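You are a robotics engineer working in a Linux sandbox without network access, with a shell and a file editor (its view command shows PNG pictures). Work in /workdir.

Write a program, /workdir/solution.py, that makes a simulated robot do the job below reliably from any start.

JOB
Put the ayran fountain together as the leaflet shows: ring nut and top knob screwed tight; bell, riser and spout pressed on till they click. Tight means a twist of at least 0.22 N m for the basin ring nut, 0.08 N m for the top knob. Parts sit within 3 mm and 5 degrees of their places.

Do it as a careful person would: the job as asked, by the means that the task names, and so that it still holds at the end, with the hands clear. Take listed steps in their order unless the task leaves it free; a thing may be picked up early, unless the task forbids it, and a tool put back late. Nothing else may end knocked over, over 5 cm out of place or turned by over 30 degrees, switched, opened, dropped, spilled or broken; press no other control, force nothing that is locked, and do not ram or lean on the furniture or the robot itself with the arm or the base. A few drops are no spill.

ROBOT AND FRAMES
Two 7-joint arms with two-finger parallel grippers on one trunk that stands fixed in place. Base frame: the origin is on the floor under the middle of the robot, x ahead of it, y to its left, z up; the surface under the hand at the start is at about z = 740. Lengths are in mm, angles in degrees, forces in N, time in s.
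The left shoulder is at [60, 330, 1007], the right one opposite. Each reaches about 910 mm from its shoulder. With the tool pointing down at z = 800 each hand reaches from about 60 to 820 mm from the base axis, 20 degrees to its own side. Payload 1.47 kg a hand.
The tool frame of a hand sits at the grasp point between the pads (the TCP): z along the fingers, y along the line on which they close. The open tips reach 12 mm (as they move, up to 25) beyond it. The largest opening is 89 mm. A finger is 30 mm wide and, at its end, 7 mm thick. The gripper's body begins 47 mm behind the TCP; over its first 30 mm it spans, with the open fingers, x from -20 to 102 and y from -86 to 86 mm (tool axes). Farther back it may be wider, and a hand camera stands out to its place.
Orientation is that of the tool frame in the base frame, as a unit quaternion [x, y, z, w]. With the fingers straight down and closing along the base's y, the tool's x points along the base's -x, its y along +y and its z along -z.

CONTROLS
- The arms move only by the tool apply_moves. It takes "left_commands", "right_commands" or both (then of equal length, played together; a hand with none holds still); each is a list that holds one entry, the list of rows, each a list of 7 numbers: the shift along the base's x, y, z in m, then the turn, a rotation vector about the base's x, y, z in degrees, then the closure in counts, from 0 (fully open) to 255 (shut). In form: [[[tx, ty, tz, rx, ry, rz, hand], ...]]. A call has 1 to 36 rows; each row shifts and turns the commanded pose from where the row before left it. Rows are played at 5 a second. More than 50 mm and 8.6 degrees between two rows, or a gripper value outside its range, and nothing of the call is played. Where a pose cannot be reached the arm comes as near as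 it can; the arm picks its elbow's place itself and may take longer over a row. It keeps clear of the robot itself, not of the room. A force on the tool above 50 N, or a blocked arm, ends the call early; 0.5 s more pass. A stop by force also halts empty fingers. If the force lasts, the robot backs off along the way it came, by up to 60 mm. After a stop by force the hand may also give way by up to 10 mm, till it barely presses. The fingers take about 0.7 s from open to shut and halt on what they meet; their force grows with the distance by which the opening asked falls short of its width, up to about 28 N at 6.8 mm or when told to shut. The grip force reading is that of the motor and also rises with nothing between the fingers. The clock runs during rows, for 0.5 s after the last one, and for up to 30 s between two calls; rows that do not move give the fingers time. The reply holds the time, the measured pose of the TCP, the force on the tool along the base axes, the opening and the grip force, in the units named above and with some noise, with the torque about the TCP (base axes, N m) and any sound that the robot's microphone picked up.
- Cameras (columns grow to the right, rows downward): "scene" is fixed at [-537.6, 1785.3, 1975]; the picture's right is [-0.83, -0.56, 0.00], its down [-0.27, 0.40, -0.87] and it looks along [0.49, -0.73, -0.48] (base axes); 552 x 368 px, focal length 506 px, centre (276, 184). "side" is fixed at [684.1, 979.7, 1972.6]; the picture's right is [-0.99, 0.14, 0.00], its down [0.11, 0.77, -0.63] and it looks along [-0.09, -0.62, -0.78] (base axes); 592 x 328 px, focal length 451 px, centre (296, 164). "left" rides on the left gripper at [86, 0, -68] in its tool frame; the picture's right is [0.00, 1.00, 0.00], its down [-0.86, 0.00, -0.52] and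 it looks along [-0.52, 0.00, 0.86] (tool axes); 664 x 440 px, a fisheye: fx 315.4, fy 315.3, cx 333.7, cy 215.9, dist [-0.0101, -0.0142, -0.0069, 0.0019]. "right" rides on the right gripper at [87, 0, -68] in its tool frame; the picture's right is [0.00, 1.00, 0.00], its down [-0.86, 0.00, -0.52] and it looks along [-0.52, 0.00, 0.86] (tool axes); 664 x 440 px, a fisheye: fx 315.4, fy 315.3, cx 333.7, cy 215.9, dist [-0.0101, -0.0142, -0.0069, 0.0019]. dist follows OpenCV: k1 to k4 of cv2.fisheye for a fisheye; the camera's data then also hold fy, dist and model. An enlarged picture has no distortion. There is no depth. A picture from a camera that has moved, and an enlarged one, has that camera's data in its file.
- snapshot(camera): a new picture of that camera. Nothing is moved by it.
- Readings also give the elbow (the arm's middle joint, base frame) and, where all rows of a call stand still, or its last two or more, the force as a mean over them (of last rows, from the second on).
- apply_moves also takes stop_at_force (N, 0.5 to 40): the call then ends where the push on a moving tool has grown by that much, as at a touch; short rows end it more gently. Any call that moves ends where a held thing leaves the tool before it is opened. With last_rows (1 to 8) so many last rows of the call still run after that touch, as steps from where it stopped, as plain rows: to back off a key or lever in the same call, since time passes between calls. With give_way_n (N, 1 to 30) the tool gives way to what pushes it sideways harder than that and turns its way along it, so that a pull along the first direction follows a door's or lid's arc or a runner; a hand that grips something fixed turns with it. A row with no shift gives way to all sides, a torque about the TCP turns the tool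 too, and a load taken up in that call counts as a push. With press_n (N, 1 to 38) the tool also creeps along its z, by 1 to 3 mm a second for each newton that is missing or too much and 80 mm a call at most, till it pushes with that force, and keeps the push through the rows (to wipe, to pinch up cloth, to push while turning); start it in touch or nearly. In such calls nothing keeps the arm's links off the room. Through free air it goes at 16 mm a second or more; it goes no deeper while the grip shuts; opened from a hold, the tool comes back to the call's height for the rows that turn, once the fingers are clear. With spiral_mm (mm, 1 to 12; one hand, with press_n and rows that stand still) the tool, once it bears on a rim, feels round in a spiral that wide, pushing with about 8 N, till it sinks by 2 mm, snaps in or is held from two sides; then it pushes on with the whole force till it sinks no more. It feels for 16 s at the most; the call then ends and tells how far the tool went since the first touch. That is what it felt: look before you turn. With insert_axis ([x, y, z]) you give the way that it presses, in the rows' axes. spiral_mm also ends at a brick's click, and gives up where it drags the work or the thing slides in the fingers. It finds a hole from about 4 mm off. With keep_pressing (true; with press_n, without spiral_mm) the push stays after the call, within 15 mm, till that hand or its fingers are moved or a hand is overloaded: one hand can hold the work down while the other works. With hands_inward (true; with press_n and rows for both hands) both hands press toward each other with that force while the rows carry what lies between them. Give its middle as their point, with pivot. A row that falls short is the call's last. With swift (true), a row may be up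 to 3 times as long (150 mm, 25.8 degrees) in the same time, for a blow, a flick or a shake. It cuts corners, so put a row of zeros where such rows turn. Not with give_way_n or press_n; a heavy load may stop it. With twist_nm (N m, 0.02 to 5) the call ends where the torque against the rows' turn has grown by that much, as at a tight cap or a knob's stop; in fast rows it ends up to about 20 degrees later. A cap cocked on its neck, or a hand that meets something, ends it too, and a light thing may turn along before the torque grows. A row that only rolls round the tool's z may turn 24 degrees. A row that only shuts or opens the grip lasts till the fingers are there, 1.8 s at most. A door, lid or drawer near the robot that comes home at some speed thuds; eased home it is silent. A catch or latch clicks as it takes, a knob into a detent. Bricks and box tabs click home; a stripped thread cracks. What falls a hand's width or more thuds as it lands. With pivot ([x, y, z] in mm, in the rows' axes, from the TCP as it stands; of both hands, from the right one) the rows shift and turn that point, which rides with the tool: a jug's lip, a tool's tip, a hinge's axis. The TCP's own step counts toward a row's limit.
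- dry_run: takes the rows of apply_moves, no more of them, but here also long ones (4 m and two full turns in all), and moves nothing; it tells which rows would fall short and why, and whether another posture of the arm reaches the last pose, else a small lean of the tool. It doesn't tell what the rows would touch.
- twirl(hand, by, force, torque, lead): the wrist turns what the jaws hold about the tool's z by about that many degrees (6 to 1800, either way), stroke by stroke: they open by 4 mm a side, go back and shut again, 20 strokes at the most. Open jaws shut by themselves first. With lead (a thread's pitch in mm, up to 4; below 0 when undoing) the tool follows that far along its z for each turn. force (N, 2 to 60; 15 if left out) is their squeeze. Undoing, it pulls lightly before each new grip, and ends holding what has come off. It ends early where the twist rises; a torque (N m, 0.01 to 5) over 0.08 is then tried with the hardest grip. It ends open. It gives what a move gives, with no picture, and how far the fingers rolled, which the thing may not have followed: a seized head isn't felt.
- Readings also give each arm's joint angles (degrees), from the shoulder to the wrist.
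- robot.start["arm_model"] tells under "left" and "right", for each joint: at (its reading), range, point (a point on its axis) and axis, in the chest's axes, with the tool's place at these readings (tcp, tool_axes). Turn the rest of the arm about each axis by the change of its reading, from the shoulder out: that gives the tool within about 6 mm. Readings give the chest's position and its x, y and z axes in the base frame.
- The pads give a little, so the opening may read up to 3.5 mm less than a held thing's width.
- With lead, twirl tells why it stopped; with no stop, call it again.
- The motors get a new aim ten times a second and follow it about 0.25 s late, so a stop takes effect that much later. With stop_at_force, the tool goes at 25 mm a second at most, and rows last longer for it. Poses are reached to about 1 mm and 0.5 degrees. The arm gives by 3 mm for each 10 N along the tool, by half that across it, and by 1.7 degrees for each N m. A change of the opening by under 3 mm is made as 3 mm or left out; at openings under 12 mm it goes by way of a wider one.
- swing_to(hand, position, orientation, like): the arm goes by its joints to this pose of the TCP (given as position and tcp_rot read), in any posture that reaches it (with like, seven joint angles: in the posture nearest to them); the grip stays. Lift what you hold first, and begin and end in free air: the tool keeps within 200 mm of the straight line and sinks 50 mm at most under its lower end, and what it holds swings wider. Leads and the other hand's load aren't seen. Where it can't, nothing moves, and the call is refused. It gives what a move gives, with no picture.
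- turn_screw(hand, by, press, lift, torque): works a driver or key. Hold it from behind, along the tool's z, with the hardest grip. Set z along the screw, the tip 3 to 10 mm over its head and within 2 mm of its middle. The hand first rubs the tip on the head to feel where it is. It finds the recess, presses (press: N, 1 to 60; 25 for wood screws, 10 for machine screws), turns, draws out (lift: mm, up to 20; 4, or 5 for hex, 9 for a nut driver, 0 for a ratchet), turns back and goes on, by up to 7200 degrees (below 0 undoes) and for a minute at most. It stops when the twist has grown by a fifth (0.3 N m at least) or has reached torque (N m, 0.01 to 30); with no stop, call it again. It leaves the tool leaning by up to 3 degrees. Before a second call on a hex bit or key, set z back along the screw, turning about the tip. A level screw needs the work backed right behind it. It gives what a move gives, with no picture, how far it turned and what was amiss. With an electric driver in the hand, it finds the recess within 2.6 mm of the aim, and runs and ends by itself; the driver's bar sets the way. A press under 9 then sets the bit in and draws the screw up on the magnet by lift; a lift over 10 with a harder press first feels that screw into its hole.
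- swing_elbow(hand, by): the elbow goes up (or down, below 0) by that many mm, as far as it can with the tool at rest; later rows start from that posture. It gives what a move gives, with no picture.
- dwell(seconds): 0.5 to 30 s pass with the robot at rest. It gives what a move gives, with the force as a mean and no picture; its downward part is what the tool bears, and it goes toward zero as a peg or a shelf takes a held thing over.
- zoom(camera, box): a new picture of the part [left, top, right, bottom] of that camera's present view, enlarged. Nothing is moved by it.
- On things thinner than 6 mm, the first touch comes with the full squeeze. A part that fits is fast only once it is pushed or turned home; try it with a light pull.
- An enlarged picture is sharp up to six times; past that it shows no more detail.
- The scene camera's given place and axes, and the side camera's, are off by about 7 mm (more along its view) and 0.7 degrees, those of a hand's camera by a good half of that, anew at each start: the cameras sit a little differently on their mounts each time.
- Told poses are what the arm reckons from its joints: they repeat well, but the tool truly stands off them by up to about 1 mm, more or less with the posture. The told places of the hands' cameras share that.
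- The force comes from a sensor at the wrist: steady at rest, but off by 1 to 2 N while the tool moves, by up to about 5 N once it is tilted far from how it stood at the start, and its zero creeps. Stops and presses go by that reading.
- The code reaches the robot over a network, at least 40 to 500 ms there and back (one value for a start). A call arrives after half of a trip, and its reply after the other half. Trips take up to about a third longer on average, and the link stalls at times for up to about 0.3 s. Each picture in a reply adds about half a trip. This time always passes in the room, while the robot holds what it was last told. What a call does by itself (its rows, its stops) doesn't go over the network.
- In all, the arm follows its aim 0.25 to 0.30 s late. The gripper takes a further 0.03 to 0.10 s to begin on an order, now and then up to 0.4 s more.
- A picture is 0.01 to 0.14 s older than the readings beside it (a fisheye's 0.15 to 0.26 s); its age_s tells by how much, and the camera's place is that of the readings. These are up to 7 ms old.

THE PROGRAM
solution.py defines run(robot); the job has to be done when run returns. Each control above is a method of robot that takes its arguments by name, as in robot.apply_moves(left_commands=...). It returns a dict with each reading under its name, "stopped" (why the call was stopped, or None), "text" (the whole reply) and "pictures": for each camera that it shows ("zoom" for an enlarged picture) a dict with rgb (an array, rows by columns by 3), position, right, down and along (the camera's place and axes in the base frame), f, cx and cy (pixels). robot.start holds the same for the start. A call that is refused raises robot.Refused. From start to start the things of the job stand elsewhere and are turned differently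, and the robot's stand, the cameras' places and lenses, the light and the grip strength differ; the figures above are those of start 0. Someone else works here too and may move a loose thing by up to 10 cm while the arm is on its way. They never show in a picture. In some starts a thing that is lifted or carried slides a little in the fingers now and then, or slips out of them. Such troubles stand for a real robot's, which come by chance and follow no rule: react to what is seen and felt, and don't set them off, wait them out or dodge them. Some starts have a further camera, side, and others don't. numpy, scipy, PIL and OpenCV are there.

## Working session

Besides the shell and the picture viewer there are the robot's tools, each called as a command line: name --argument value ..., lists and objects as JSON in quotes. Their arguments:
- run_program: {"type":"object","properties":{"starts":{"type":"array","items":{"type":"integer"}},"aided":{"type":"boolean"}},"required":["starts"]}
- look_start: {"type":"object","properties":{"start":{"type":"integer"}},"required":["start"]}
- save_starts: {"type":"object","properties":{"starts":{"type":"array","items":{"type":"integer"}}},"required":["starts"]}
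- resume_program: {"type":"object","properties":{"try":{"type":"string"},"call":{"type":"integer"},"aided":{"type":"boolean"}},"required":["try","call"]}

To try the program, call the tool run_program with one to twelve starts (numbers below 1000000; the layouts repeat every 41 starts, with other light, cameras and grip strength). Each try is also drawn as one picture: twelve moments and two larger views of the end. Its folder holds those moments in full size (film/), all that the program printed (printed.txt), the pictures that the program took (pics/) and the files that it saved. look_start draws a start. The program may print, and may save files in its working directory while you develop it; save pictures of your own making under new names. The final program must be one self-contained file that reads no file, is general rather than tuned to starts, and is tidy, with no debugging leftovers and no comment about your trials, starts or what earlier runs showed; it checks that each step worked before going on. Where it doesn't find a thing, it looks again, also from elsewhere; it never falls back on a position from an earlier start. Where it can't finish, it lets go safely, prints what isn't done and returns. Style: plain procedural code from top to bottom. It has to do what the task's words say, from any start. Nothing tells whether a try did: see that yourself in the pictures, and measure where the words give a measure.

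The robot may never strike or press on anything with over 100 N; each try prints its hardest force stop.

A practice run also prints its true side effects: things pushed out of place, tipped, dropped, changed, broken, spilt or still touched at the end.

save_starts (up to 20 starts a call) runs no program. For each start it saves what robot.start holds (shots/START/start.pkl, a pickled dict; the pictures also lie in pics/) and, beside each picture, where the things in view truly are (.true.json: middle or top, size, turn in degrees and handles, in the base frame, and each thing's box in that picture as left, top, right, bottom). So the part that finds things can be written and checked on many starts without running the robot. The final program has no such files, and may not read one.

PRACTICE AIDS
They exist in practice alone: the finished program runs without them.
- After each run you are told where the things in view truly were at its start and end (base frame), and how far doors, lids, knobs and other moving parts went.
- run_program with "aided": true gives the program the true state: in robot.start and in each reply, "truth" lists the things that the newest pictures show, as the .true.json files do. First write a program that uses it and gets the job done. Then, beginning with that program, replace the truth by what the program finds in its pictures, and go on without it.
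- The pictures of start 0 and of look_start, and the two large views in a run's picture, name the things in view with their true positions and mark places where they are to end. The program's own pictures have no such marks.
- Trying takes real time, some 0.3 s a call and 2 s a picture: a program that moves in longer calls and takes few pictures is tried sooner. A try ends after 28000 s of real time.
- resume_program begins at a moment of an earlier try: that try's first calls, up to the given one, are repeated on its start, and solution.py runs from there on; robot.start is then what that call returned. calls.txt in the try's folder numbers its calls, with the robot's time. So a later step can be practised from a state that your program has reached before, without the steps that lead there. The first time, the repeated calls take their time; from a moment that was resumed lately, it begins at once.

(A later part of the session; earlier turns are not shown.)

```bash
cd /workdir; cat src/60_plan.py
```

```text
# ------------------------------------------------------------------ planning
def cloud(name):
    """Points all over a thing's surface, in its own frame."""
    if name in job.clouds:
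        return job.clouds[name]
    if name == "leaflet":
        sheet = [y * Y + w * UP_THE_SHEET for y in np.linspace(-210, 210, 43) for w in np.linspace(0, 300, 31)]
        prop = [(x, y, z) for y in (-210, 210) for x in range(10, 191, 10) for z in range(0, min(265, 2 * x), 10)]
        points = [sheet, prop]
    else:
        corners = np.array(THINGS[name]["profile"], float)
        gap = np.clip(corners[:, 0].max() / 12, 3, 7)
        points = []
        for a, b in zip(corners, np.roll(corners, -1, 0)):
            for r, z in np.linspace(a, b, int(np.linalg.norm(b - a) / gap) + 1, endpoint=False):
                around = np.linspace(0, 2 * np.pi, 4 * int(1.5 * r / gap + 1), endpoint=False)
                points.append(np.c_[r * np.cos(around), r * np.sin(around), z + 0 * around])
        for a, b, radius in rods_of(name):
            for centre in np.linspace(a, b, int(np.linalg.norm(b - a) / gap) + 2):
                points.append(centre + radius * np.vstack([np.eye(3), -np.eye(3)]) if radius else [centre])
    job.clouds[name] = np.vstack(points)
    return job.clouds[name]


def size(name):
    """The radius of the ball that holds the thing."""
    return np.linalg.norm(cloud(name) - Z * height(name) / 2, axis=1).max()


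def surroundings(things, without=()):
    return np.vstack([(0, 0, 0)] + [carry(frame, cloud(name)) for name, frame in things.items() if name not in without])


def seat(name, base):
    return shifted(base, Z * THINGS[name]["seat"])


def is_on(name):
    """Whether the thing was last seen on the fountain's axis."""
    return name in job.at and np.linalg.norm((job.at[name] - job.at["base"])[:2, 3]) < 8


def gap_to_boxes(frame, boxes, points):
    """The least distance, up to 30 mm, from the points to boxes that are given in the frame."""
    local = carry(inverse(frame), points)
    local = local[((local > boxes[:, 0].min(0) - 30) & (local < boxes[:, 1].max(0) + 30)).all(1)][:, None]
    outside = np.maximum(np.maximum(boxes[:, 0] - local, local - boxes[:, 1]), 0)
    return np.sqrt((outside ** 2).sum(2).min(initial=900))


def lowest(frame, boxes):
    return frame[2, 3] + (boxes * frame[2, :3]).min(1).sum(1).min()


def room(hand, frame, opening, points, sweep=0.0):
    """The gap between the points and the arm, which comes to this pose along the tool's z."""
    boxes = hand_boxes(opening)
    boxes[:, 0, 2] -= sweep
    wrist, _, forearm, _ = posture(hand, frame[:3, 3], frame[:3, 2])
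    arm = min(np.linalg.norm(points - wrist + back * forearm, axis=1).min() for back in (0, 90)) - 70
    return min(gap_to_boxes(frame, boxes, points), arm)


def backed(frame, distance):
    return frame @ pose(-distance * Z)


def cover(grip, stretch, end):
    """How much of the line through these points lies between the pads."""
    local = carry(inverse(grip), stretch)
    return np.linalg.norm(stretch[-1] - stretch[0]) * np.mean((np.abs(local[:, 0]) < 14) & (local[:, 2] < end - 0.8))


def pinches(name, frame, leaning):
    """Tool poses that take the thing across its axis, as (pose, thickness, length that the pads cover)."""
    thickness, low, high = THINGS[name]["grip"]
    end = tip(thickness)
    if name == "basin":
        rim = aimed((87, 0, 25), (-0.38, 0, -0.925), Y)
        return [(backed(frame @ turn(Z, yaw) @ rim @ turn(Z, flip), end), thickness, 20)
                for yaw in range(0, 360, 10) for flip in (0, 180)]
    pitches = range(-50, 51, 10) if leaning else (0,)
    if lies(frame):
        yaws, floor = heading(frame[:3, 2]) + np.array([0, 180]), TABLE + 2.5
        rolls, slides = ((0, -10, 10, -18, 18, -26, 26), range(-24, 25, 4)) if leaning else ((0,), (0,))
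        low, high = (low, high) if leaning else (THINGS[name]["share"] - 30, THINGS[name]["share"])
    else:
        yaws = heading(frame[:3, 1]) + np.arange(0, 360, 180 if name == "spout" else 15)
        floor = frame[2, 3] + low + (1.6 if leaning else 2.2)
        rolls, slides = (0,), (0, -5, 5, -9, 9, -11.5, 11.5) if leaning else (0,)
    stretch = carry(frame, np.outer(np.linspace(low, high, 24), Z))
    fingers = hand_boxes(thickness + 10)
    fingers[:, 1, 2] += end - tip(thickness + 10)
    results = []
    for yaw, roll, pitch in product(yaws, rolls, pitches):
        tilted = pose(stretch.mean(0)) @ turn(Z, yaw) @ turn(X, roll) @ turn(Y, 180 + pitch)
        for slide in slides:
            grip = tilted @ pose(slide * X)
            grip = backed(grip, (lowest(grip, fingers[[0, 1, 4, 5]]) - floor) / grip[2, 2])
            covered = cover(grip, stretch, end)
            if covered >= 3.5:
                results.append((grip, thickness, covered - 0.1 * abs(slide)))
    return results


def end_pinches(name, frame):
    """Tool poses that take a lying part along its axis, which lets the hand lean far over."""
    low, high, clear = THINGS[name]["ends"]
    return [(backed(frame @ turn(Z, lean) @ aimed((-clear, 0, (low + high) / 2), X, side * Y) @ pose(slide * X),
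                    tip(high - low)), high - low, 3)
            for lean in range(-50, 51, 10) for side in (-1, 1) for slide in (0, -8, 8)]


def righting_pinches(name, frame, leaning):
    """Tool poses that take an upset part; unless they are to lean freely, they can set it down righted too."""
    thickness, *ends = THINGS[name]["purchase"]
    stretch, end = carry(frame, np.linspace(*ends, 24)), tip(thickness)
    moves = np.array([np.eye(4)] + [righted(name, frame) @ inverse(frame)] * (not leaning))
    boxes = hand_boxes(thickness + 10)
    boxes[:, 1, 2] += end - tip(thickness + 10)
    results = []
    for flip, pitch, slide in product((0, 180), range(-55, 56, 5), range(-12, 13, 4)):
        grip = pose(stretch.mean(0)) @ turn(Z, heading(frame[:3, 2]) + flip) @ turn(Y, 180 + pitch) @ pose(slide * X)
        if angle((moves @ grip)[:, :3, 2], -Z).max() < 56:
            depths = [(TABLE + 2.5 - lowest(held, boxes)) / held[2, 2] for held in moves @ grip]
            grip = backed(grip, -min(14 - end, *depths))
            covered = cover(grip, stretch, end)
            if covered >= 3.5:
                results.append((grip, thickness, covered - 0.1 * abs(slide)))
    return results


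def best_grip(hand, name, frame, others, leaning, near=None):
    """The easiest way for the hand to take the thing from among the other points, or None."""
    if upset(name, frame):
        options = righting_pinches(name, frame, leaning)
    else:
        options = pinches(name, frame, leaning) + (end_pinches(name, frame) if leaning and lies(frame) else [])
    grips = np.array([grip for grip, _, _ in options]).reshape(-1, 4, 4)
    strains = np.maximum(strain(hand, grips), strain(hand, shifted(grips, 60 * Z)))
    costs = (angle(grips[:, :3, 2], -Z) + 25 * strains ** 2 + 0.03 * np.abs(roll_of(hand, grips))
             - 3 * np.minimum([covered for _, _, covered in options], 10))
    if near:
        costs += 0.3 * angle(grips[:, :3, 0], near.pose[:3, 0])
    own = carry(frame, cloud(name))
    others = others[np.linalg.norm(others - frame[:3, 3], axis=1) < 600]
    best = None
    for k in np.argsort(costs):
        grip, thickness, _ = options[k]
        if best and costs[k] >= best.cost:
            break
        if strains[k] >= 1 or name != "basin" and gap_to_boxes(grip, hand_boxes(thickness + 4), own) < 0.8:
            continue
        for spare, cost in ((20, 0), (14, 1), (9, 6)):
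            boxes = hand_boxes(thickness + spare)
            gap = min(room(hand, grip, thickness + spare, others, 70),
                      room(hand, shifted(grip, 50 * Z), thickness, others))
            cost += costs[k] + 3 * max(0, 12 - gap)
            fits = gap >= 3 and lowest(grip, boxes) > TABLE + 1 and gap_to_boxes(grip, boxes, own) > 0.8
            if fits and (not best or cost < best.cost):
                best = SimpleNamespace(hand=hand, cost=cost, pose=grip, thickness=thickness, opening=thickness + spare)
    return best


def taker(name, frame):
    """The hand that takes a part that rests like this: the nearer one rights it, the helper turns it."""
    return BUILDER if not lies(frame) or upset(name, frame) and frame[1, 3] > 0 else HELPER


def at_turn_of(name):
    """All that will be in the way when it is this part's turn, or till then."""
    things = {**job.at, **{earlier: seat(earlier, job.site) for earlier in ["base"] + ORDER[:ORDER.index(name)]}}
    track = [carry(frame, cloud("base")) for frame in np.linspace(job.at["base"], job.site, 4)]
    return np.vstack([surroundings(things, [name]), *track[:3 * (apart(job.at["base"], job.site) > 10)]])


def is_handy(name, frame):
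    """Whether a part that rests like this can be taken for its next step when its turn comes."""
    others = at_turn_of(name)
    free = cKDTree(others).query(carry(frame, cloud(name)))[0].min() > 3
    return free and best_grip(taker(name, frame), name, frame, others, False)


def free_spot(hand):
    """Where the hand should set down its load."""
    name, rest, opening = job.held[hand].name, job.held[hand].rest, job.held[hand].opening
    points = np.vstack([surroundings(job.at), at_turn_of(name), *job.blocked])
    spots = np.array(list(product(*(np.arange(low, high, 20) for low, high in job.zone.T))))
    centre = middle(name, rest) * (1, 1, 0)
    margin = cKDTree(points[:, :2]).query(spots)[0] - np.linalg.norm((carry(rest, cloud(name)) - centre)[:, :2], axis=1).max()
    spots, margin = spots[margin > 12], margin[margin > 12]
    frames = np.array([pose((*spot, 0)) @ turn(Z, yaw) @ pose(-centre) @ rest
                       for spot in spots for yaw in range(0, 360, 30)])
    grips = frames @ inverse(job.held[hand].hold)
    strains = np.maximum(strain(hand, grips), strain(hand, shifted(grips, 50 * Z)))
    for next_hand in (taker(name, rest), hand):
        distance = np.linalg.norm(spots - job.shoulder[next_hand][:2], axis=1)
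        costs = 40 * strains ** 2 + 0.03 * np.abs(roll_of(hand, grips)) + np.repeat(
            0.06 * np.linalg.norm(spots - centre[:2], axis=1) + 0.6 * np.maximum(0, 60 - margin)
            + 0.4 * np.maximum(0, np.abs(distance - 480) - 130), 12)
        for k in np.argsort(costs + 1e3 * (strains >= 0.9))[:150]:
            if strains[k] < 0.9 and room(hand, grips[k], opening, points, 70) > 8 and (
                    is_handy(name, frames[k]) if next_hand == taker(name, rest)
                    else best_grip(hand, name, frames[k], points, False)):
                return frames[k]
    return rest


def choose_site():
    """Where to build: on the spot if the builder reaches it, or else where the base is most easily slid."""
    base = job.at["base"]
    stretch = base[:2, 3] - job.shoulder[BUILDER][:2]
    if np.linalg.norm(stretch) < 650 or "basin" in job.built:
        return base
    shifts = grid(X, Y, 300, 15)
    shifts = shifts[np.abs(np.linalg.norm(stretch + shifts[:, :2], axis=1) - 520) < 100]
    tracks = base[:2, 3] + shifts[:, None, :2] * np.linspace(0.1, 1, 10)[:, None]
    costs = 0.1 * np.linalg.norm(shifts, axis=1)
    for name in set(job.at) - set(job.built):
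        gaps = cKDTree(carry(job.at[name], cloud(name))[:, :2]).query(tracks)[0]
        costs += (gaps.min(1) < 92) * {"stand": 1000, "leaflet": 1000, "basin": 40}.get(name, 8)
        costs += (gaps[:, -1] < 115) * 8
    return shifted(base, shifts[costs.argmin()])


def raised(hand, frame, level):
    """The pose lifted to the level, and drawn toward the shoulder as far as the arm needs."""
    frame = shifted(frame, Z * max(0, level - frame[2, 3]))
    while posture(hand, frame[:3, 3], frame[:3, 2])[1] > 638:
        frame = shifted(frame, 5 * unit((job.shoulder[hand] - frame[:3, 3]) * (1, 1, 0)))
    return frame


def route(hand, goal):
    """Poses that bring the hand and its load to the goal, well over all that lies about."""
    points = surroundings(job.at)
    tree, start, opening = cKDTree(points), tool(hand), width(hand)
    load = carry(job.held[hand].hold, cloud(job.held[hand].name)) if hand in job.held else np.zeros((1, 3))
    load = load[::len(load) // 400 + 1]
    far = np.linalg.norm(goal[:2, 3] - start[:2, 3]) > 40
    best = (-np.inf, None)
    for level in TABLE + np.array([0, 120, 160, 200, 250, 300, 360]):
        frames, roll = [start], present_roll(hand)
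        for stop in (raised(hand, start, level), raised(hand, goal, level), goal):
            if not np.allclose(stop, frames[-1], atol=0.01):
                frames += glide(hand, frames[-1], stop, roll)
                roll = roll_of(hand, stop)
        gaps = [min(room(hand, frame, opening, points),
                    tree.query(carry(frame, load), distance_upper_bound=30)[0].min()) for frame in frames]
        across = [frame for frame in frames
                  if min(np.linalg.norm(frame[:2, 3] - end[:2, 3]) for end in (start, goal)) > 15]
        over = min([min(lowest(frame, hand_boxes(opening)), carry(frame, load)[:, 2].min()) for frame in across],
                   default=np.inf) - TABLE
        worth = min(20, min(gaps) + 20 - min(20, gaps[0], gaps[-1])) - max(0, 72 - over) * far
        if worth > best[0] + 1:
            best = (worth, frames[1:], min(gaps))
        if worth > 19:
            break
    if best[2] < 1 < min(gaps[0], gaps[-1]):
        raise Trouble("no clear way for the %s arm" % hand)
    return best[1]
```

```bash
cd /workdir; cat src/70_handle.py src/75_survey.py
```

```text
# ------------------------------------------------------------------ handling
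def other(hand):
    return HELPER if hand == BUILDER else BUILDER


def load_pose(hand):
    return tool(hand) @ job.held[hand].hold


def grips_something(hand):
    return width(hand) > 1.2 and job.reading[hand + "_finger_force"] > 1.5


def check_load(hand):
    if hand in job.held and not grips_something(hand):
        raise Trouble("the %s slipped out of the fingers" % job.held.pop(hand).name)


def follow_route(hand, goal):
    reply = play(hand, rows_through(hand, route(hand, goal)), 2)
    check_load(hand)
    if reply["stopped"] or apart(tool(hand), goal) > 8:
        raise Trouble("the %s arm did not get there (%s)" % (hand, reply["stopped"]))


def swing_over(hand, x, y):
    """Rise, and swing to this spot on the hand's own side with the arm in its plain posture."""
    goal = rolled(hand, np.array([x, y * SIDE[hand], 1080.0]), -Z, 0)
    if apart(tool(hand), goal) < 20:
        return
    if tool(hand)[2, 3] < 1055:
        follow_route(hand, raised(hand, tool(hand), 1070))
    try:
        swing(hand, goal, elbow_up_joints(hand, goal))
    except job.robot.Refused:
        follow_route(hand, goal)


def travel(hand, goal):
    """Go to the goal; rows that led the elbow forward over the shoulder would wind the arm up."""
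    if joints(hand)[1] < -5 or abs(joints(hand)[2]) > 45:
        swing_over(hand, 580, 330)
    follow_route(hand, goal)


def park(hand):
    swing_over(hand, 300, 390)


def all_but(name):
    return [(thing, frame) for thing, frame in job.at.items() if thing not in (name, "leaflet")]


def turned_guesses(name, frame, turns):
    """The pose turned about the vertical through the thing's middle, where that makes a difference."""
    centre = pose(middle(name, frame))
    turns = turns if lies(frame) or "rods" in THINGS[name] else [0]
    return [centre @ turn(Z, degrees) @ inverse(centre) @ frame for degrees in turns]


def look_closely(hand, name):
    """Measure a thing that should be about where it was last seen."""
    frame = job.at[name]
    view = picture_of(hand, carry(frame, cloud(name)), 14, all_but(name))
    guesses = turned_guesses(name, frame, range(-15, 16, 5))
    score, found = locate(view, model_of(name), guesses, np.eye(3), 14, (3, 3, 0.7, 0, 0, 6))
    if score < FAIR:
        raise Trouble("the %s is not where it was" % name)
    job.at[name] = shifted(found, Z * (frame[2, 3] - found[2, 3]))


def look_in_hand(hand):
    """Measure how the part sits between the pads; tells whether it could be seen there."""
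    name, hold = job.held[hand].name, job.held[hand].hold
    model, pads = model_of(name), tool(hand) @ pose(Z * (tip(width(hand)) - 8))
    if name == "gasket":
        hold = aimed(hold[:3, 3], hold[:3, 2], X)
        model = dict(model, squash=(1, width(hand) / THINGS[name]["grip"][0], 1))
    frame, axes = tool(hand) @ hold, tool(hand)[:3, :3]
    if name == "basin":
        model = dict(model, pivot=carry(inverse(frame), pads[:3, 3]))
    view = picture_of(hand, carry(frame, cloud(name)[np.hypot(*cloud(name).T[:2]) < 75]), 10)
    guesses = [pads @ turn(Y, degrees) @ inverse(pads) @ frame for degrees in SWIVELS]
    kept = locate(view, model, [frame], view["axes"], 0, (0.7, 0.7, 0.5, 2, 2, 2), 0.35)
    slid = locate(view, model, guesses, axes[:, [0, 2, 1]], 14, (3, 1.5, 0.5, 1.5, 3, 4), 0.7)
    score, found = slid if slid[0] > kept[0] + 0.06 else kept
    if score >= FAIR:
        job.held[hand].hold = inverse(tool(hand)) @ found
    return score >= FAIR


def squeeze(hand, name, thickness):
    """Shut the fingers on the part, gently on the rubber gasket, and tell whether they hold it properly."""
    for opening in (thickness - 3.6, thickness - 6.8) if name == "gasket" else (0,):
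        set_opening(hand, opening)
        if play(hand, [], 3)[hand + "_finger_force"] > 2.5:
            break
    return grips_something(hand) and -(7 if name == "gasket" else 4.5) < width(hand) - thickness < 2.5


def take_up(hand, name, frame, rest, opening):
    """Note that the hand holds the part, which can be set down as in the pose rest; the pads have centred it."""
    hold = inverse(tool(hand)) @ frame
    if name != "basin":
        hold = shifted(hold, -Y * carry(hold, Z * np.mean(THINGS[name].get("ends", (0, height(name)))[:2]))[1])
    job.held[hand] = SimpleNamespace(name=name, hold=hold, rest=rest, opening=opening)


def pick(hand, name, leaning):
    park(other(hand))
    planned = None
    for _ in range(4):
        grip = best_grip(hand, name, job.at[name], surroundings(job.at, [name]), leaning, planned)
        if not grip:
            raise Trouble("no room to take the %s" % name)
        set_opening(hand, grip.opening)
        if planned and apart(grip.pose, planned.pose) < 6 > angle(grip.pose[:3, 0], planned.pose[:3, 0]):
            break
        planned = grip
        travel(hand, raised(hand, backed(grip.pose, 60), 0))
        look_closely(hand, name)
    depth = 45 if name == "basin" else 28
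    line(hand, backed(grip.pose, depth), rest=2)
    settle(hand, backed(grip.pose, depth), 0.9)
    reply = line(hand, grip.pose, step=5, stop_at_force=6)
    reached = not reply["stopped"] or apart(tool(hand), grip.pose) < 2.5
    if not (reached and squeeze(hand, name, grip.thickness)):
        set_opening(hand, grip.opening)
        line(hand, backed(grip.pose, 60))
        raise Trouble("the fingers missed the %s" % name)
    frame = job.at.pop(name)
    rest = shifted(frame, Z * (TABLE - carry(frame, cloud(name))[:, 2].min()))
    take_up(hand, name, frame, righted(name, frame) if upset(name, frame) and not leaning else rest, grip.opening)


def lift(hand, rise):
    line(hand, shifted(tool(hand), Z * rise), step=10)
    check_load(hand)


def let_go(hand, frame):
    """Leave the part at this pose and draw the hand back."""
    load = job.held.pop(hand)
    job.at[load.name] = frame
    set_opening(hand, load.opening)
    line(hand, backed(tool(hand), 65), step=12, rest=2)


def set_down(hand):
    """Put the hand's load on a free spot of the table."""
    load, spot = job.held[hand], free_spot(hand)
    travel(hand, shifted(spot, 40 * Z) @ inverse(load.hold))
    seen = look_in_hand(hand)
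    goal = spot @ inverse(load.hold)
    line(hand, shifted(goal, 30 * Z), step=10, rest=0)
    line(hand, shifted(goal, -2 * Z), step=3, stop_at_force=7 if load.name == "basin" else 3)
    if seen and tool(hand)[2, 3] > goal[2, 3] + 6:
        job.blocked.append(spot[:3, 3])
        lift(hand, 50)
        raise Trouble("something lies where the %s was to go" % load.name)
    let_go(hand, spot)


def easier_hand(name):
    frame, others = job.at[name], surroundings(job.at, [name])
    grips = filter(None, [best_grip(hand, name, frame, others, True) for hand in (BUILDER, HELPER)])
    return best_of([(-grip.cost - 20 * (grip.hand != taker(name, frame)), grip.hand) for grip in grips])[1] or BUILDER


def relocate(hand, name, leaning):
    pick(hand, name, leaning)
    lift(hand, 45)
    set_down(hand)


def slide_base():
    """Draw the base to the site by its post."""
    hand = easier_hand("base")
    pick(hand, "base", True)
    shift = (job.site - load_pose(hand))[:3, 3] * (1, 1, 0)
    line(hand, shifted(tool(hand), shift), step=6, rest=3)
    let_go(hand, pose((*load_pose(hand)[:2, 3], TABLE), job.site[:3, :3]))
    look_closely(hand, "base")
    if apart(job.at["base"], job.site) > 20:
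        raise Trouble("the base did not slide all the way")
    job.site = job.at["base"]


def reach_to(name):
    """The height on a part down to which the builder's tips go when they take it from the helper."""
    return max(THINGS[name]["grip"][1], THINGS[name]["share"]) + 2.2


def end_on(name, frame):
    """The builder's pose for taking the part from its top, the camera facing ahead."""
    across = frame[:3, 1] * np.sign(frame[0, 1]) if name == "spout" else X
    return aimed(carry(frame, Z * (reach_to(name) + tip(THINGS[name]["grip"][0]))), -frame[:3, 2], across)


def meeting_pose(name):
    """Where the helper holds the part out: low down, clear of everything and not over the basin."""
    hold, points = job.held[HELPER].hold, surroundings(job.at)
    options = []
    for spot in product((340, 400, 460, 520), range(-180, 181, 60), (850, 900, 960, 1020)):
        giving = aimed(spot, (0, 1, -1), np.sign(hold[0, 2]) * (Y + Z))
        taking = end_on(name, giving @ hold)
        limits = max(strain(hand, backed(frame, back))
                     for hand, frame in ((HELPER, giving), (BUILDER, taking)) for back in (0, 80))
        gap = min(room(HELPER, giving, 50, points, 70), room(BUILDER, taking, 50, points, 90))
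        over_basin = np.linalg.norm(spot[:2] - job.at["base"][:2, 3]) < 150
        options.append((-100 * limits ** 2 - 10 * max(0, 25 - gap) - 0.2 * spot[2] - 40 * over_basin, giving))
    return best_of(options)[1]


def hand_over(name):
    """Pass the part from the helper, which holds it from the side, to the builder."""
    opening = THINGS[name]["grip"][0] + 16
    travel(HELPER, meeting_pose(name))
    if not look_in_hand(HELPER):
        raise Trouble("the %s does not sit in the fingers as it should" % name)
    frame = load_pose(HELPER)
    set_opening(BUILDER, opening)
    travel(BUILDER, backed(end_on(name, frame), height(name) - reach_to(name) + 35))
    check_load(HELPER)
    view = picture_of(BUILDER, carry(frame, cloud(name)), 10)
    score, frame = locate(view, model_of(name), [frame], view["axes"], 7, (2, 2, 1, 1.5, 1.5, 1.5), 0.7)
    if score < FAIR:
        raise Trouble("the %s is not where the helper should hold it" % name)
    goal = end_on(name, frame)
    line(BUILDER, backed(goal, height(name) - reach_to(name) + 8), rest=2)
    line(BUILDER, backed(goal, 6), step=5, rest=2, stop_at_force=5)
    settle(BUILDER, backed(goal, 6), 0.7)
    line(BUILDER, goal, step=3, rest=2, stop_at_force=4)
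    if apart(tool(BUILDER), goal) > 3 or not squeeze(BUILDER, name, THINGS[name]["grip"][0]):
        set_opening(BUILDER, opening)
        line(BUILDER, backed(goal, 90))
        raise Trouble("the builder missed the %s" % name)
    del job.held[HELPER]
    take_up(BUILDER, name, frame, pose((*frame[:2, 3], TABLE)), opening)
    set_opening(HELPER, THINGS[name]["grip"][0] + 11)
    line(HELPER, backed(tool(HELPER), 70), step=12)
    check_load(BUILDER)
    park(HELPER)


def make_handy(name):
    """Move a part that is too far off or hemmed in to where it can be taken, and right it if it is upset."""
    for _ in range(2):
        if not (is_on(name) or is_handy(name, job.at[name])):
            relocate(easier_hand(name), name, True)
    if upset(name, job.at[name]):
        relocate(taker(name, job.at[name]), name, False)
        make_handy(name)


def fetch(name):
    """Get the part into the builder's fingers, along the tool's axis."""
    make_handy(name)
    if lies(job.at[name]):
        pick(HELPER, name, False)
        lift(HELPER, 45)
        hand_over(name)
        if name != "knob":
            return
        # Two hands leave each other too little of the knob, so it is stood up and taken anew.
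        set_down(BUILDER)
    rise = THINGS[name]["entry"] + 25 if is_on(name) else 45
    pick(BUILDER, name, False)
    lift(BUILDER, rise)


# ------------------------------------------------------------ finding things
def coloured(view, colour):
    """The pixels that may belong to a thing of this colour; grey things only show by their edges."""
    balanced = view["smooth"] / np.median(view["smooth"], axis=(0, 1))
    hue, saturation, value = cv2.split(cv2.cvtColor(balanced.astype(np.float32), cv2.COLOR_RGB2HSV))
    if colour in HUES:
        return (np.abs((hue - HUES[colour] + 180) % 360 - 180) < 8 + 15 * (colour == "green")) & (saturation > 0.2)
    pale = cv2.dilate(saturation, np.ones((7, 7))) < 0.25
    return pale & (value < 0.5 if colour == "black" else np.abs(edge_field(view, 1)) > 0.6)


def likely_spots(view, name, level, known):
    """Spots at this level where the picture shows most of the thing's colour, the known things aside."""
    mask = coloured(view, THINGS[name]["colour"]).astype(np.uint8)
    for thing, frame in known.items():
        hull = cv2.convexHull(np.clip(project(view, carry(frame, cloud(thing))), -9e3, 9e3).astype(np.int32))
        cv2.fillConvexPoly(mask, hull, 0)
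        cv2.polylines(mask, [hull], True, 0, 7)
    spots = np.stack(np.meshgrid(np.arange(220, 980, 2.0), np.arange(-720, 720, 2.0), level), -1)[:, :, 0]
    middles = spots + Z * min(height(name) / 2, 20)
    pixels = project(view, middles).astype(np.float32)
    found = cv2.remap(mask, pixels[..., 0], pixels[..., 1], cv2.INTER_NEAREST) > 0
    found[found] = ~hidden(view, middles[found])
    share = cv2.GaussianBlur(found.astype(np.float32), (0, 0), min(size(name), 60) / 4)
    peaks = (share > 0.06) & (share == cv2.dilate(share, np.ones((21, 21))))
    return spots[peaks][np.argsort(-share[peaks])][:6]


def scan(view, name, spot, reach, cell):
    """The best fit of the thing near the spot, whichever way it may rest; what is hidden counts against it."""
    fold, step = THINGS[name].get("fold"), 180 * cell / max(size(name), 25)
    fits = []
    for rest in rests_of(name):
        span = 360 if 0 < rest[1] < 170 else 360 / fold if fold else step
        yaws = np.arange(-24, 24, step) if name == "leaflet" else np.arange(0, span, step)
        for sector in np.array_split(yaws, 1 + 5 * (span == 360 and cell == 1)):
            guesses = [resting(name, spot, yaw, rest) for yaw in sector]
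            fits.append(locate(dict(view, hands=[]), model_of(name), guesses, np.eye(3), reach,
                               (3, 3, 0.3, 0, 0, 6), cell))
    return best_of(fits)


def find(hand, wide, name, level, known):
    """Look for the thing in a wide picture, then in an enlarged one; returns (score, pose)."""
    if name == "leaflet":
        fits = [scan(wide, name, np.array([850, y, level]), 120, 4) for y in range(-300, 301, 150)]
    else:
        fits = [scan(wide, name, spot, 10 + 0.4 * size(name), 2) for spot in likely_spots(wide, name, level, known)]
    score, frame = best_of(fits)
    if score < 0.15:
        return 0.0, None
    points = carry(frame, cloud(name))
    close = picture_of(hand, points[points[:, 2] < level + 130], 15)
    return scan(close, name, np.r_[middle(name, frame)[:2], level], 10, 1.5 if name == "leaflet" else 1)


def move_camera(hand, position, outward):
    """Bring the hand's camera here, looking down and by this slope toward the hand's own side."""
    park(other(hand))
    camera = aimed(position, (0, outward * SIDE[hand], -1), -SIDE[hand] * X)
    travel(hand, raised(hand, camera @ inverse(job.camera[hand]), 0))


def move_fountain(position):
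    shift = np.r_[position[:2] - job.at["base"][:2, 3], 0]
    for name in list(filter(is_on, job.at)):
        job.at[name] = shifted(job.at[name], shift)


def survey():
    """Find the fountain and all that lies about, from more places if something is missing."""
    anchor = "basin" if "basin" in job.built else "base"
    fountain = {name: frame for name, frame in job.at.items() if is_on(name)} or {"base": pose(TABLE * Z)}
    found = {name: (0.0, None) for name in SEARCH_ORDER if name == anchor or name not in fountain}
    for count, (hand, x, y) in enumerate(LOOKOUTS):
        if min(score for score, _ in found.values()) > (SURE if count < 4 else FAIR):
            break
        move_camera(hand, (x, y, 1160), 0.27)
        corners = [(x + dx, y + SIDE[hand] * dy, TABLE) for dx, dy in ((-350, 0), (380, 0), (0, -270), (0, 330))]
        wide = picture_of(hand, corners, 0)
        for name in found:
            known = {thing: frame for thing, (score, frame) in found.items() if score > SURE}
            if name not in known:
                level = TABLE + THINGS[name]["seat"] if name == anchor else TABLE
                found[name] = best_of([found[name], find(hand, wide, name, level, known)])
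    if found[anchor][0] <= FAIR:
        raise Trouble("the %s is nowhere to be seen" % anchor)
    job.at = {name: frame for name, (score, frame) in found.items() if score > FAIR} | fountain
    move_fountain(found[anchor][1][:3, 3])
    if job.zone is None:
        places = np.array([frame[:2, 3] for frame in job.at.values()])
        job.zone = np.array([places.min(0) - 40, places.max(0) + 40])
```

```bash
cd /workdir; cat tools/simplan.py tools/sp.sh tools/dev.py tools/b.sh
```

```text
import sys,pickle,json,time,glob
sys.path.insert(0,'/workdir')
import numpy as np
src=''.join(open(f).read() for f in sorted(glob.glob('/workdir/src/[1-9]*.py')))
NAMES={"base":"fountain base","gasket":"basin gasket","basin":"copper basin","ring nut":"basin ring nut","impeller":"pump impeller","bell":"pump bell","riser":"riser tube","dish":"foam dish","spout":"twin spout","knob":"top knob","stand":"tube stand","leaflet":"leaflet"}
exec(src)
class R:
    start=pickle.load(open('/workdir/shots/0/start.pkl','rb'))
    class Refused(Exception): pass
def truth(s):
    T={}
    for f in glob.glob(f'/workdir/shots/{s}/pics/*.true.json')+glob.glob(f'/workdir/shots/{s+41}/pics/*.true.json'):
        t=json.load(open(f)); t=t.get('things',t) if isinstance(t,dict) else t
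        for x in t: T.setdefault(x['name'],x)
    return T
def load(s):
    begin(R); T=truth(s)
    for n,tn in NAMES.items():
        if tn not in T: continue
        t=T[tn]; c=np.array(t['centre'],float)
        if n=='leaflet':
            F=pose([*c[:2],TABLE])@turn(Z,t['yaw']+90); job.at[n]=F@pose(-94*X); continue
        yaw={'spout':t['yaw']-90,'riser':t['yaw']+(-62 if s%2 else 62)}.get(n,t['yaw'])
        job.at[n]=resting(n,np.r_[c[:2],TABLE],yaw,t['tilt']>45)
    places = np.array([frame[:2, 3] for frame in job.at.values()])
    job.zone = np.array([places.min(0) - 40, places.max(0) + 40])
EV=[]
def pick(hand,name,leaning):
    g=best_grip(hand,name,job.at[name],surroundings(job.at,[name]),leaning)
    if not g: raise Trouble("no room to take the %s"%name)
    frame=job.at.pop(name); hold=inverse(g.pose)@frame
    job.held[hand]=SimpleNamespace(name=name,hold=hold,rest=frame,opening=g.opening,cost=g.cost,tag='%s%s'%('^%d'%angle(g.pose[:3,2],-Z) if angle(g.pose[:3,2],-Z)>25 else '','E' if g.thickness!=THINGS[name]['grip'][0] else ''))
def lift(*a): pass
def set_down(hand):
    load=job.held[hand]; spot=free_spot(hand); job.held.pop(hand); job.at[load.name]=spot
    EV.append('%s:%s%s'%(hand[0],load.name+load.tag,'' if apart(spot,load.rest)>1 else '(SAME)'))
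def slide_base():
    hand=easier_hand('base'); pick(hand,'base',True); old=job.held.pop(hand).rest; job.at['base']=job.site
    track=[carry(f,cloud('base')) for f in np.linspace(old,job.site,8)]
    hit=[n for n in job.at if n!='base' and not is_on(n) and cKDTree(np.vstack(track)).query(carry(job.at[n],cloud(n)))[0].min()<3]
    EV.append('slide%s%d%s'%(hand[0],apart(old,job.site),'HIT%s'%hit if hit else ''))
def mount(name):
    if name not in job.at: job.built.append(name); return
    make_handy(name)
    pick(taker(job.at[name]),name,False); job.held.clear(); job.at[name]=seat(name,job.at['base']); job.built.append(name)
def disturb(rng):
    for _ in range(100):
        n=rng.choice([n for n in job.at if n in ORDER]); a=rng.uniform(0,6.28); f=shifted(job.at[n],rng.uniform(40,100)*np.array([np.cos(a),np.sin(a),0]))
        if cKDTree(surroundings(job.at,[n])[:,:2]).query(carry(f,cloud(n))[:,:2])[0].min()>15 and min(np.linalg.norm(f[:2,3]-job.shoulder[h][:2]) for h in job.shoulder)<790 and f[0,3]>300:
            job.at[n]=f; return n
if __name__=='__main__':
    seed=int(sys.argv[1])
    for s in map(int,sys.argv[2:]):
        load(s); EV.clear(); t=time.process_time(); rng=np.random.default_rng(seed*100+s)
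        for _ in range(3*(seed>0)): disturb(rng)
        try:
            lay_out(); EV.append('|')
            for n in ORDER: mount(n)
            res=''
        except Trouble as e: res='FAIL %s'%e
        print(s,res,' '.join(EV),'site %d,%d'%tuple(job.site[:2,3]),'%.0fs'%(time.process_time()-t),flush=True)
#!/bin/bash
cd /workdir; (OMP_NUM_THREADS=1 python3 tools/simplan.py $1 $(seq 0 20) > /tmp/p0.txt 2>&1 &  OMP_NUM_THREADS=1 python3 tools/simplan.py $1 $(seq 21 40) > /tmp/p1.txt 2>&1; wait); cat /tmp/p0.txt /tmp/p1.txt | grep -E "${2:-.}" | cut -c1-150


# ---- dev harness
import pickle, os, sys, time
NAMES={"base":"fountain base","gasket":"basin gasket","basin":"copper basin","ring nut":"basin ring nut","impeller":"pump impeller","bell":"pump bell","riser":"riser tube","dish":"foam dish","spout":"twin spout","knob":"top knob","stand":"tube stand","leaflet":"leaflet"}
DEV=SimpleNamespace(n=0,truth={},pic=0,log=None,verbose=True,keep=False)
def log(*a):
    if DEV.log is None: DEV.log=open('log.txt','w')
    print(*a,file=DEV.log,flush=True)
def eat(r):
    tr=r.get('truth')
    if isinstance(tr,dict): tr=tr.get('things',tr)
    for t in tr or []: DEV.truth[t['name']]=t
_call=call
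def call(control,**a):
    r=_call(control,**a); DEV.n+=1; eat(r)
    if control not in('zoom','snapshot'):
        h=a.get('hand') or ('left' if 'left_commands' in a else 'right')
        opts={k:v for k,v in a.items() if not k.endswith('commands') and k not in('hand','orientation','like','insert_axis')}
        if 'position' in opts: opts={'to':[round(x,1) for x in opts['position']]}
        extra=[l for l in r['text'].split('\n') if not l.startswith(('left_','right_','chest','time','left joints allow','right joints allow')) and l.strip()]
        if h+'_position' in r:
            log(DEV.n,'t%.0f'%r['time'],control[:5],h[0],opts or '',len(a[h+'_commands'][0]) if control=='apply_moves' else '',r[h+'_position'],'F',r[h+'_wrist_force'],'T',r[h+'_ft_torque'],'w',r[h+'_gripper_width'],'g',r[h+'_finger_force'],'J',[round(x) for x in r[h+'_joint angles']],'E',[round(x) for x in r[h+'_elbow']],'|',' / '.join(extra).replace('the force on the tool changed by as much as was asked','TOUCH').replace("; the commanded pose now lies on the row's line, as far along as the tool got",'').replace('; the commanded pose is now the measured one',''))
        else: log(DEV.n,control,r['text'])
    return r
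def overlay(view,model,frame,tag):
    im=view['rgb'].copy()
    try:
        p,_=outline(view,model,frame)
        for u,v in project(view,p): cv2.circle(im,(int(u*16),int(v*16)),20,(0,255,255),-1,cv2.LINE_AA,4)
    except Exception as e: log('overlay',e)
    cv2.putText(im,tag,(5,650),0,.7,(255,0,255),2)
    cv2.imwrite('o_%03d_%d.jpg'%(DEV.n,DEV.pic),im[...,::-1]); DEV.pic+=1
_locate=locate
def locate(view,model,guesses,*a,**k):
    s,f=_locate(view,model,guesses,*a,**k)
    name=[n for n,m in job.models.items() if m['solid'] is model['solid']]; who=sys._getframe(1).f_code.co_name
    if DEV.verbose and f is not None and (who!='scan' or sys._getframe(2).f_code.co_name=='find' and a[-1]<2):
        g=guesses[0] if who=='look_in_hand' else guesses[len(guesses)//2]
        ax=tool(sys._getframe(1).f_locals['hand'])[:3,:3] if who=='look_in_hand' else np.eye(3)
        log(DEV.n,'FIT',who,name,'%.2f'%s,'at',f[:3,3].round(1),'moved',((f[:3,3]-g[:3,3])@ax).round(1),(turn_between(g,f)@ax).round(1))
        pickle.dump(dict(view={k:v for k,v in view.items() if k not in('smooth','fields','rgb')},png=cv2.imencode('.png',view['rgb'])[1],name=name,who=who,found=f,guess=g,score=s),open('v_%03d_%d.pkl'%(DEV.n,DEV.pic),'wb')) if DEV.keep else 0
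        overlay(view,model,f,'%d %s %s %.2f'%(DEV.n,who,name,s))
    return s,f
def checkpoint(tag):
    log('== checkpoint',tag,'call',DEV.n)
    pickle.dump(({k:v for k,v in job.__dict__.items() if k!='robot'},DEV.n,DEV.truth),open('cp_%s.pkl'%tag.replace(' ','_'),'wb'))
def restore(robot,path):
    import glob; path=glob.glob('/workdir/runs/'+path)[0]
    d,DEV.n,DEV.truth=pickle.load(open(path,'rb')); job.__dict__.update(d); job.robot=robot; job.__dict__.setdefault("loose",0); job.models={}; job.clouds={}
    log('restored',path,DEV.n,job.reading['time'],robot.start.get('time'))
def seed_truth(robot,riser_heading):
    eat(robot.start)
    for n,tn in NAMES.items():
        if tn not in DEV.truth: continue
        t=DEV.truth[tn]; c=np.array(t['centre'],float)
        if n=='leaflet':
            F=pose([*c[:2],TABLE])@turn(Z,t['yaw']+90); job.at[n]=F@pose(-94*X); continue
        yaw={'spout':t['yaw']-90,'riser':riser_heading}.get(n,t['yaw'])
        job.at[n]=resting(n,np.r_[c[:2],TABLE],yaw,t['tilt']>45)
def true_of(n):
    eat(job.robot.snapshot(camera='scene')); DEV.n+=1
    t=DEV.truth[NAMES[n]]; log('TRUE',n,t['centre'],'yaw',t['yaw'],'tilt',t['tilt'],t['foot_top_z'])
def compare():
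    for n,F in job.at.items():
        t=DEV.truth.get(NAMES[n])
        if t and n!='leaflet':
            log('CMP',n,'err',(middle(n,F)-t['centre']).round(1),'lies' if lies(F) else '','yaw %.0f'%heading(F[:3,2] if lies(F) else F[:3,0]),'true',t['yaw'])
        else: log('CMP',n,F[:3,3].round(0),'yaw %.1f'%heading(F[:3,0]), t and (t['centre'],t['yaw']))
def _wrap(fname):
    f=globals()[fname]
    def g(*a,**k):
        log('>>',fname,*[x for x in a if isinstance(x,(str,bool))],'call',DEV.n)
        if fname in('mount','survey','lay_out'): checkpoint(fname+'_'+''.join(x for x in a if isinstance(x,str))+'_%d'%DEV.n)
        try: r=f(*a,**k)
        except Exception as e:
            if not getattr(e,'seen',0): e.seen=1; log('!!',fname,type(e).__name__,e)
            raise
        if fname=='survey': compare()
        if fname=='lay_out': log('SITE',job.site[:3,3].round(0),'yaw %.0f'%heading(job.at['base'][:3,0]))
        if fname=='look_at_shaft': log('SHAFT yaw %.1f'%heading(job.at['base'][:3,0]))
        if fname=='lower': log('ABOVE %.1f'%above(a[1]))
        return r
    globals()[fname]=g
for _n in 'survey lay_out mount relocate slide_base hand_over set_down pick free_hands look_at_shaft lower set_on check_seat screw_knob snap_back'.split(): _wrap(_n)
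DEV.keep=True
class TimeUp(BaseException): pass
_call2=call
def call(control,**a):
    if job.reading['time']>DEV.cap: raise TimeUp()
    return _call2(control,**a)
DEV.cap=2100
_run=run
def run(robot):
    try: _run(robot)
    except TimeUp: print('DEV TIME CAP',job.built)
_fa=felt_axis
def felt_axis(p,idle):
    q=_fa(p,idle); log('FELT J7 %.0f'%joints(BUILDER)[6],'push',(side_push()-idle).round(1)[:2],'tool',(tool(BUILDER)[:3,3]-p).round(1)[:2],'g',job.reading['left_finger_force'],'w',width(BUILDER),'Tz',job.reading['left_ft_torque'][2],'->',q.round(2)[:2]); return q
#!/bin/bash
# build solution.py from the modules; with + the dev harness and stdin are appended
cd /workdir; cat src/[1-9]*.py > solution.py
if [ "$1" = "+" ]; then cat tools/dev.py - >> solution.py; fi
python3 -c "import ast;ast.parse(open('/workdir/solution.py').read())"
```

```bash
cd /workdir; cat src/20_geom.py; sed -n 1,110p src/40_vision.py
```

```text
# ------------------------------------------------------------------ geometry
def unit(v):
    return v / np.linalg.norm(v, axis=-1, keepdims=True)


def dot(a, b):
    return (a * b).sum(-1, keepdims=True)


def pose(position=(0, 0, 0), axes=np.eye(3)):
    result = np.eye(4)
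    result[:3, :3], result[:3, 3] = axes, position
    return result


def turn(axis, degrees):
    return pose(axes=Rotation.from_rotvec(np.multiply(axis, degrees), degrees=True).as_matrix())


def aimed(position, z, x):
    """The pose with this z axis and its x axis as near to x as can be."""
    z = unit(np.asarray(z, float))
    x = unit(x - z * (x @ z))
    return pose(position, np.c_[x, np.cross(z, x), z])


def inverse(frame):
    return pose(-frame[:3, 3] @ frame[:3, :3], frame[:3, :3].T)


def carry(frame, points):
    """Points given in a frame (or in each of a stack of frames), in the frame's parent."""
    return np.asarray(points) @ np.swapaxes(frame[..., :3, :3], -1, -2) + (
        frame[:3, 3] if frame.ndim == 2 else frame[:, None, :3, 3])


def shifted(frame, shift):
    return pose(shift) @ frame


def apart(a, b):
    return np.linalg.norm(a[:3, 3] - b[:3, 3])


def turn_between(a, b):
    """The rotation vector that takes pose a's axes to pose b's."""
    return Rotation.from_matrix(b[:3, :3] @ a[:3, :3].T).as_rotvec(degrees=True)


def angle(a, b):
    return np.degrees(np.arccos(np.clip(dot(a, b)[..., 0], -1, 1)))


def heading(v):
    return np.degrees(np.arctan2(v[1], v[0]))


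def height(name):
    return max((z for _, z in THINGS[name]["profile"]), default=0)


def middle(name, frame):
    return carry(frame, Z * height(name) / 2)


def rods_of(name):
    fold = THINGS[name].get("fold", 1)
    return [(carry(turn(Z, 360 * k / fold), a), carry(turn(Z, 360 * k / fold), b), radius)
            for k in range(fold) for a, b, radius in THINGS[name].get("rods", [])]


def rests_of(name):
    return [(0, 0, 0)] + THINGS[name].get("rests", [])


def resting(name, spot, yaw, rest):
    """The pose of a thing that stands or lies on the spot with its middle over it."""
    spin, tilt, rise = rest
    frame = turn(Z, yaw) @ turn(Y, tilt) @ turn(Z, spin)
    return shifted(frame, [*(spot[:2] - middle(name, frame)[:2]), spot[2] + rise])


def steps_from_upright(name, frame):
    return np.argmin([abs(angle(frame[:3, 2], Z) - tilt) for _, tilt, _ in rests_of(name)])


def lies(frame):
    return frame[2, 2] < 0.5


def upset(name, frame):
    return steps_from_upright(name, frame) > ("share" in THINGS[name])


def righted(name, frame):
    """The pose of an upset part once it has been set down a step nearer to upright."""
    rest = rests_of(name)[steps_from_upright(name, frame) - 1]
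    return resting(name, np.r_[middle(name, frame)[:2], TABLE], heading(frame[:3, 2]), rest)


# ----------------------------------------------------------- outline fitting
def solid_of(profile):
    """The half section as a bitmap of 8 cells a millimetre, a little shrunk."""
    corners = np.round(np.array(profile, float) * 8).astype(np.int32)
    radius, top = corners.max(0) + 3
    bitmap = cv2.fillPoly(np.zeros((top + 1, radius), np.uint8), [corners + (0, 1)], 1)
    return cv2.erode(bitmap, np.ones((3, 3), np.uint8))[1:]


def model_of(name):
    if name not in job.models:
        profile = THINGS[name]["profile"]
        job.models[name] = dict(THINGS[name], rods=rods_of(name), solid=solid_of(profile) if profile else None,
                                pivot=Z * height(name) / 2)
    return job.models[name]


def behind_solid(solid, points, eye):
    """Which points a body of revolution hides from the eye, all in the body's frame."""
    top, radius = np.array(solid.shape) / 8
    bound, rays = np.hypot(top / 2, radius), unit(eye - points)
    nearest = dot(Z * top / 2 - points, rays)
    result = np.linalg.norm(points + rays * nearest - Z * top / 2, axis=1) < bound
    along = np.maximum(nearest[result] - bound, 0) + np.cumsum(np.linspace(0.35, max(0.35, bound / 35), 140))
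    samples = points[result, None] + rays[result, None] * along[..., None]
    row = np.round(samples[..., 2] * 8).astype(int)
    column = np.round(np.hypot(samples[..., 0], samples[..., 1]) * 8).astype(int)
    result[result] = solid[np.clip(row, -1, solid.shape[0] - 1), np.minimum(column, solid.shape[1] - 1)].any(1)
    return result


def behind_box(low, high, points, eye):
    """Which points a box hides from the eye, all in the box's frame."""
    span = eye - points + 1e-9
    ends = np.stack([(low - points) / span, (high - points) / span])
    enter, leave = ends.min(0).max(1), ends.max(0).min(1)
    return (enter < leave) & (leave > 0) & (enter < 1)


def hidden(view, points):
    """Which points (base frame) the hands and what else stands in the view hide."""
    result = np.zeros(len(points), bool)
    for tool, boxes in view["hands"]:
        local, eye = carry(inverse(tool), points), carry(inverse(tool), view["eye"])
        for low, high in boxes:
            result |= behind_box(low, high, local, eye)
    for name, frame in view["screens"]:
        back = inverse(frame)
        result |= behind_solid(model_of(name)["solid"], carry(back, points), carry(back, view["eye"]))
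    return result


def outline(view, model, frame):
    """Points on the model's visible edges, and the edges' directions there (base frame)."""
    eye = carry(inverse(frame), view["eye"])
    points, tangents = [], []

    def add_line(a, b):
        count = int(np.clip(np.linalg.norm(b - a) / 1.5, 4, 24))
        points.append(a + np.linspace(0.1, 0.9, count)[:, None] * (b - a))
        tangents.append(np.tile(unit(b - a), (count, 1)))

    corners = np.array(model["profile"], float).reshape(-1, 2)
    sides = unit(np.roll(corners, -1, 0) - corners)
    for (r, z), (r1, z1), before, after in zip(corners, np.roll(corners, -1, 0), np.roll(sides, 1, 0), sides):
        if r == 0:
            continue
        count, depth = model.get("lobes", (0, 0)) if r > 0.9 * corners[:, 0].max() and z < 16 else (0, 0)
        a = np.linspace(0, 2 * np.pi, int(np.clip(3 * r + 4 * count, 12, max(70, 2 * r))), endpoint=False)[:, None]
        out, along = np.cos(a) * X + np.sin(a) * Y, np.cos(a) * Y - np.sin(a) * X
        ring = (r + depth * (1 + np.cos(count * a))) * out + z * Z
        facing = [dot(eye - ring, rise * out - spread * Z)[:, 0] > 0 for spread, rise in (before, after)]
        shows = (count > 0 or angle(before, after) > 42) | (facing[0] != facing[1])
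        points.append(ring[shows])
        tangents.append(unit(r * along - depth * count * np.sin(count * a) * out)[shows])
        if r1 > 0 and z1 - z > 2:
            grazing = (r + (r1 - r) / (z1 - z) * (eye[2] - z)) / np.hypot(eye[0], eye[1])
            for side in (-1, 1) if abs(grazing) < 1 else ():
                b = np.arctan2(eye[1], eye[0]) + side * np.arccos(grazing)
                out = np.array([np.cos(b), np.sin(b), 0])
                crest = 1.7 * depth * (r == r1)
                add_line((r + crest) * out + z * Z, (r1 + crest) * out + z1 * Z)
    for a, b, radius in model["rods"]:
        for side in (-1, 1) if radius else (0,):
            aside = side * radius * unit(np.cross(b - a, eye - a))
            add_line(a + aside, b + aside)
    points, tangents = np.vstack(points), np.vstack(tangents)
    if model["solid"] is not None:
        seen = ~behind_solid(model["solid"], points, eye)
        points, tangents = points[seen], tangents[seen]
    for corner in model.get("fins", []):
        seen = ~behind_box(np.array([-corner[0], -corner[1], 0.2]), np.array(corner), points, eye)
        points, tangents = points[seen], tangents[seen]
    points, tangents = carry(frame, points * model.get("squash", 1)), tangents @ frame[:3, :3].T
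    seen = ~hidden(view, points)
    return points[seen], tangents[seen]


def project(view, points):
    local = (points - view["eye"]) @ view["axes"]
    return view["centre"] + view["f"] * local[..., :2] / np.maximum(local[..., 2:], 1e-3)


def normals(view, points, tangents):
    along = unit(project(view, points + 0.1 * tangents) - project(view, points) + 1e-9)
    return np.c_[-along[:, 1], along[:, 0]]


def in_picture(view, pixels):
    return ((pixels > 4) & (pixels < np.array(view["rgb"].shape[1::-1]) - 5)).all(-1)
```

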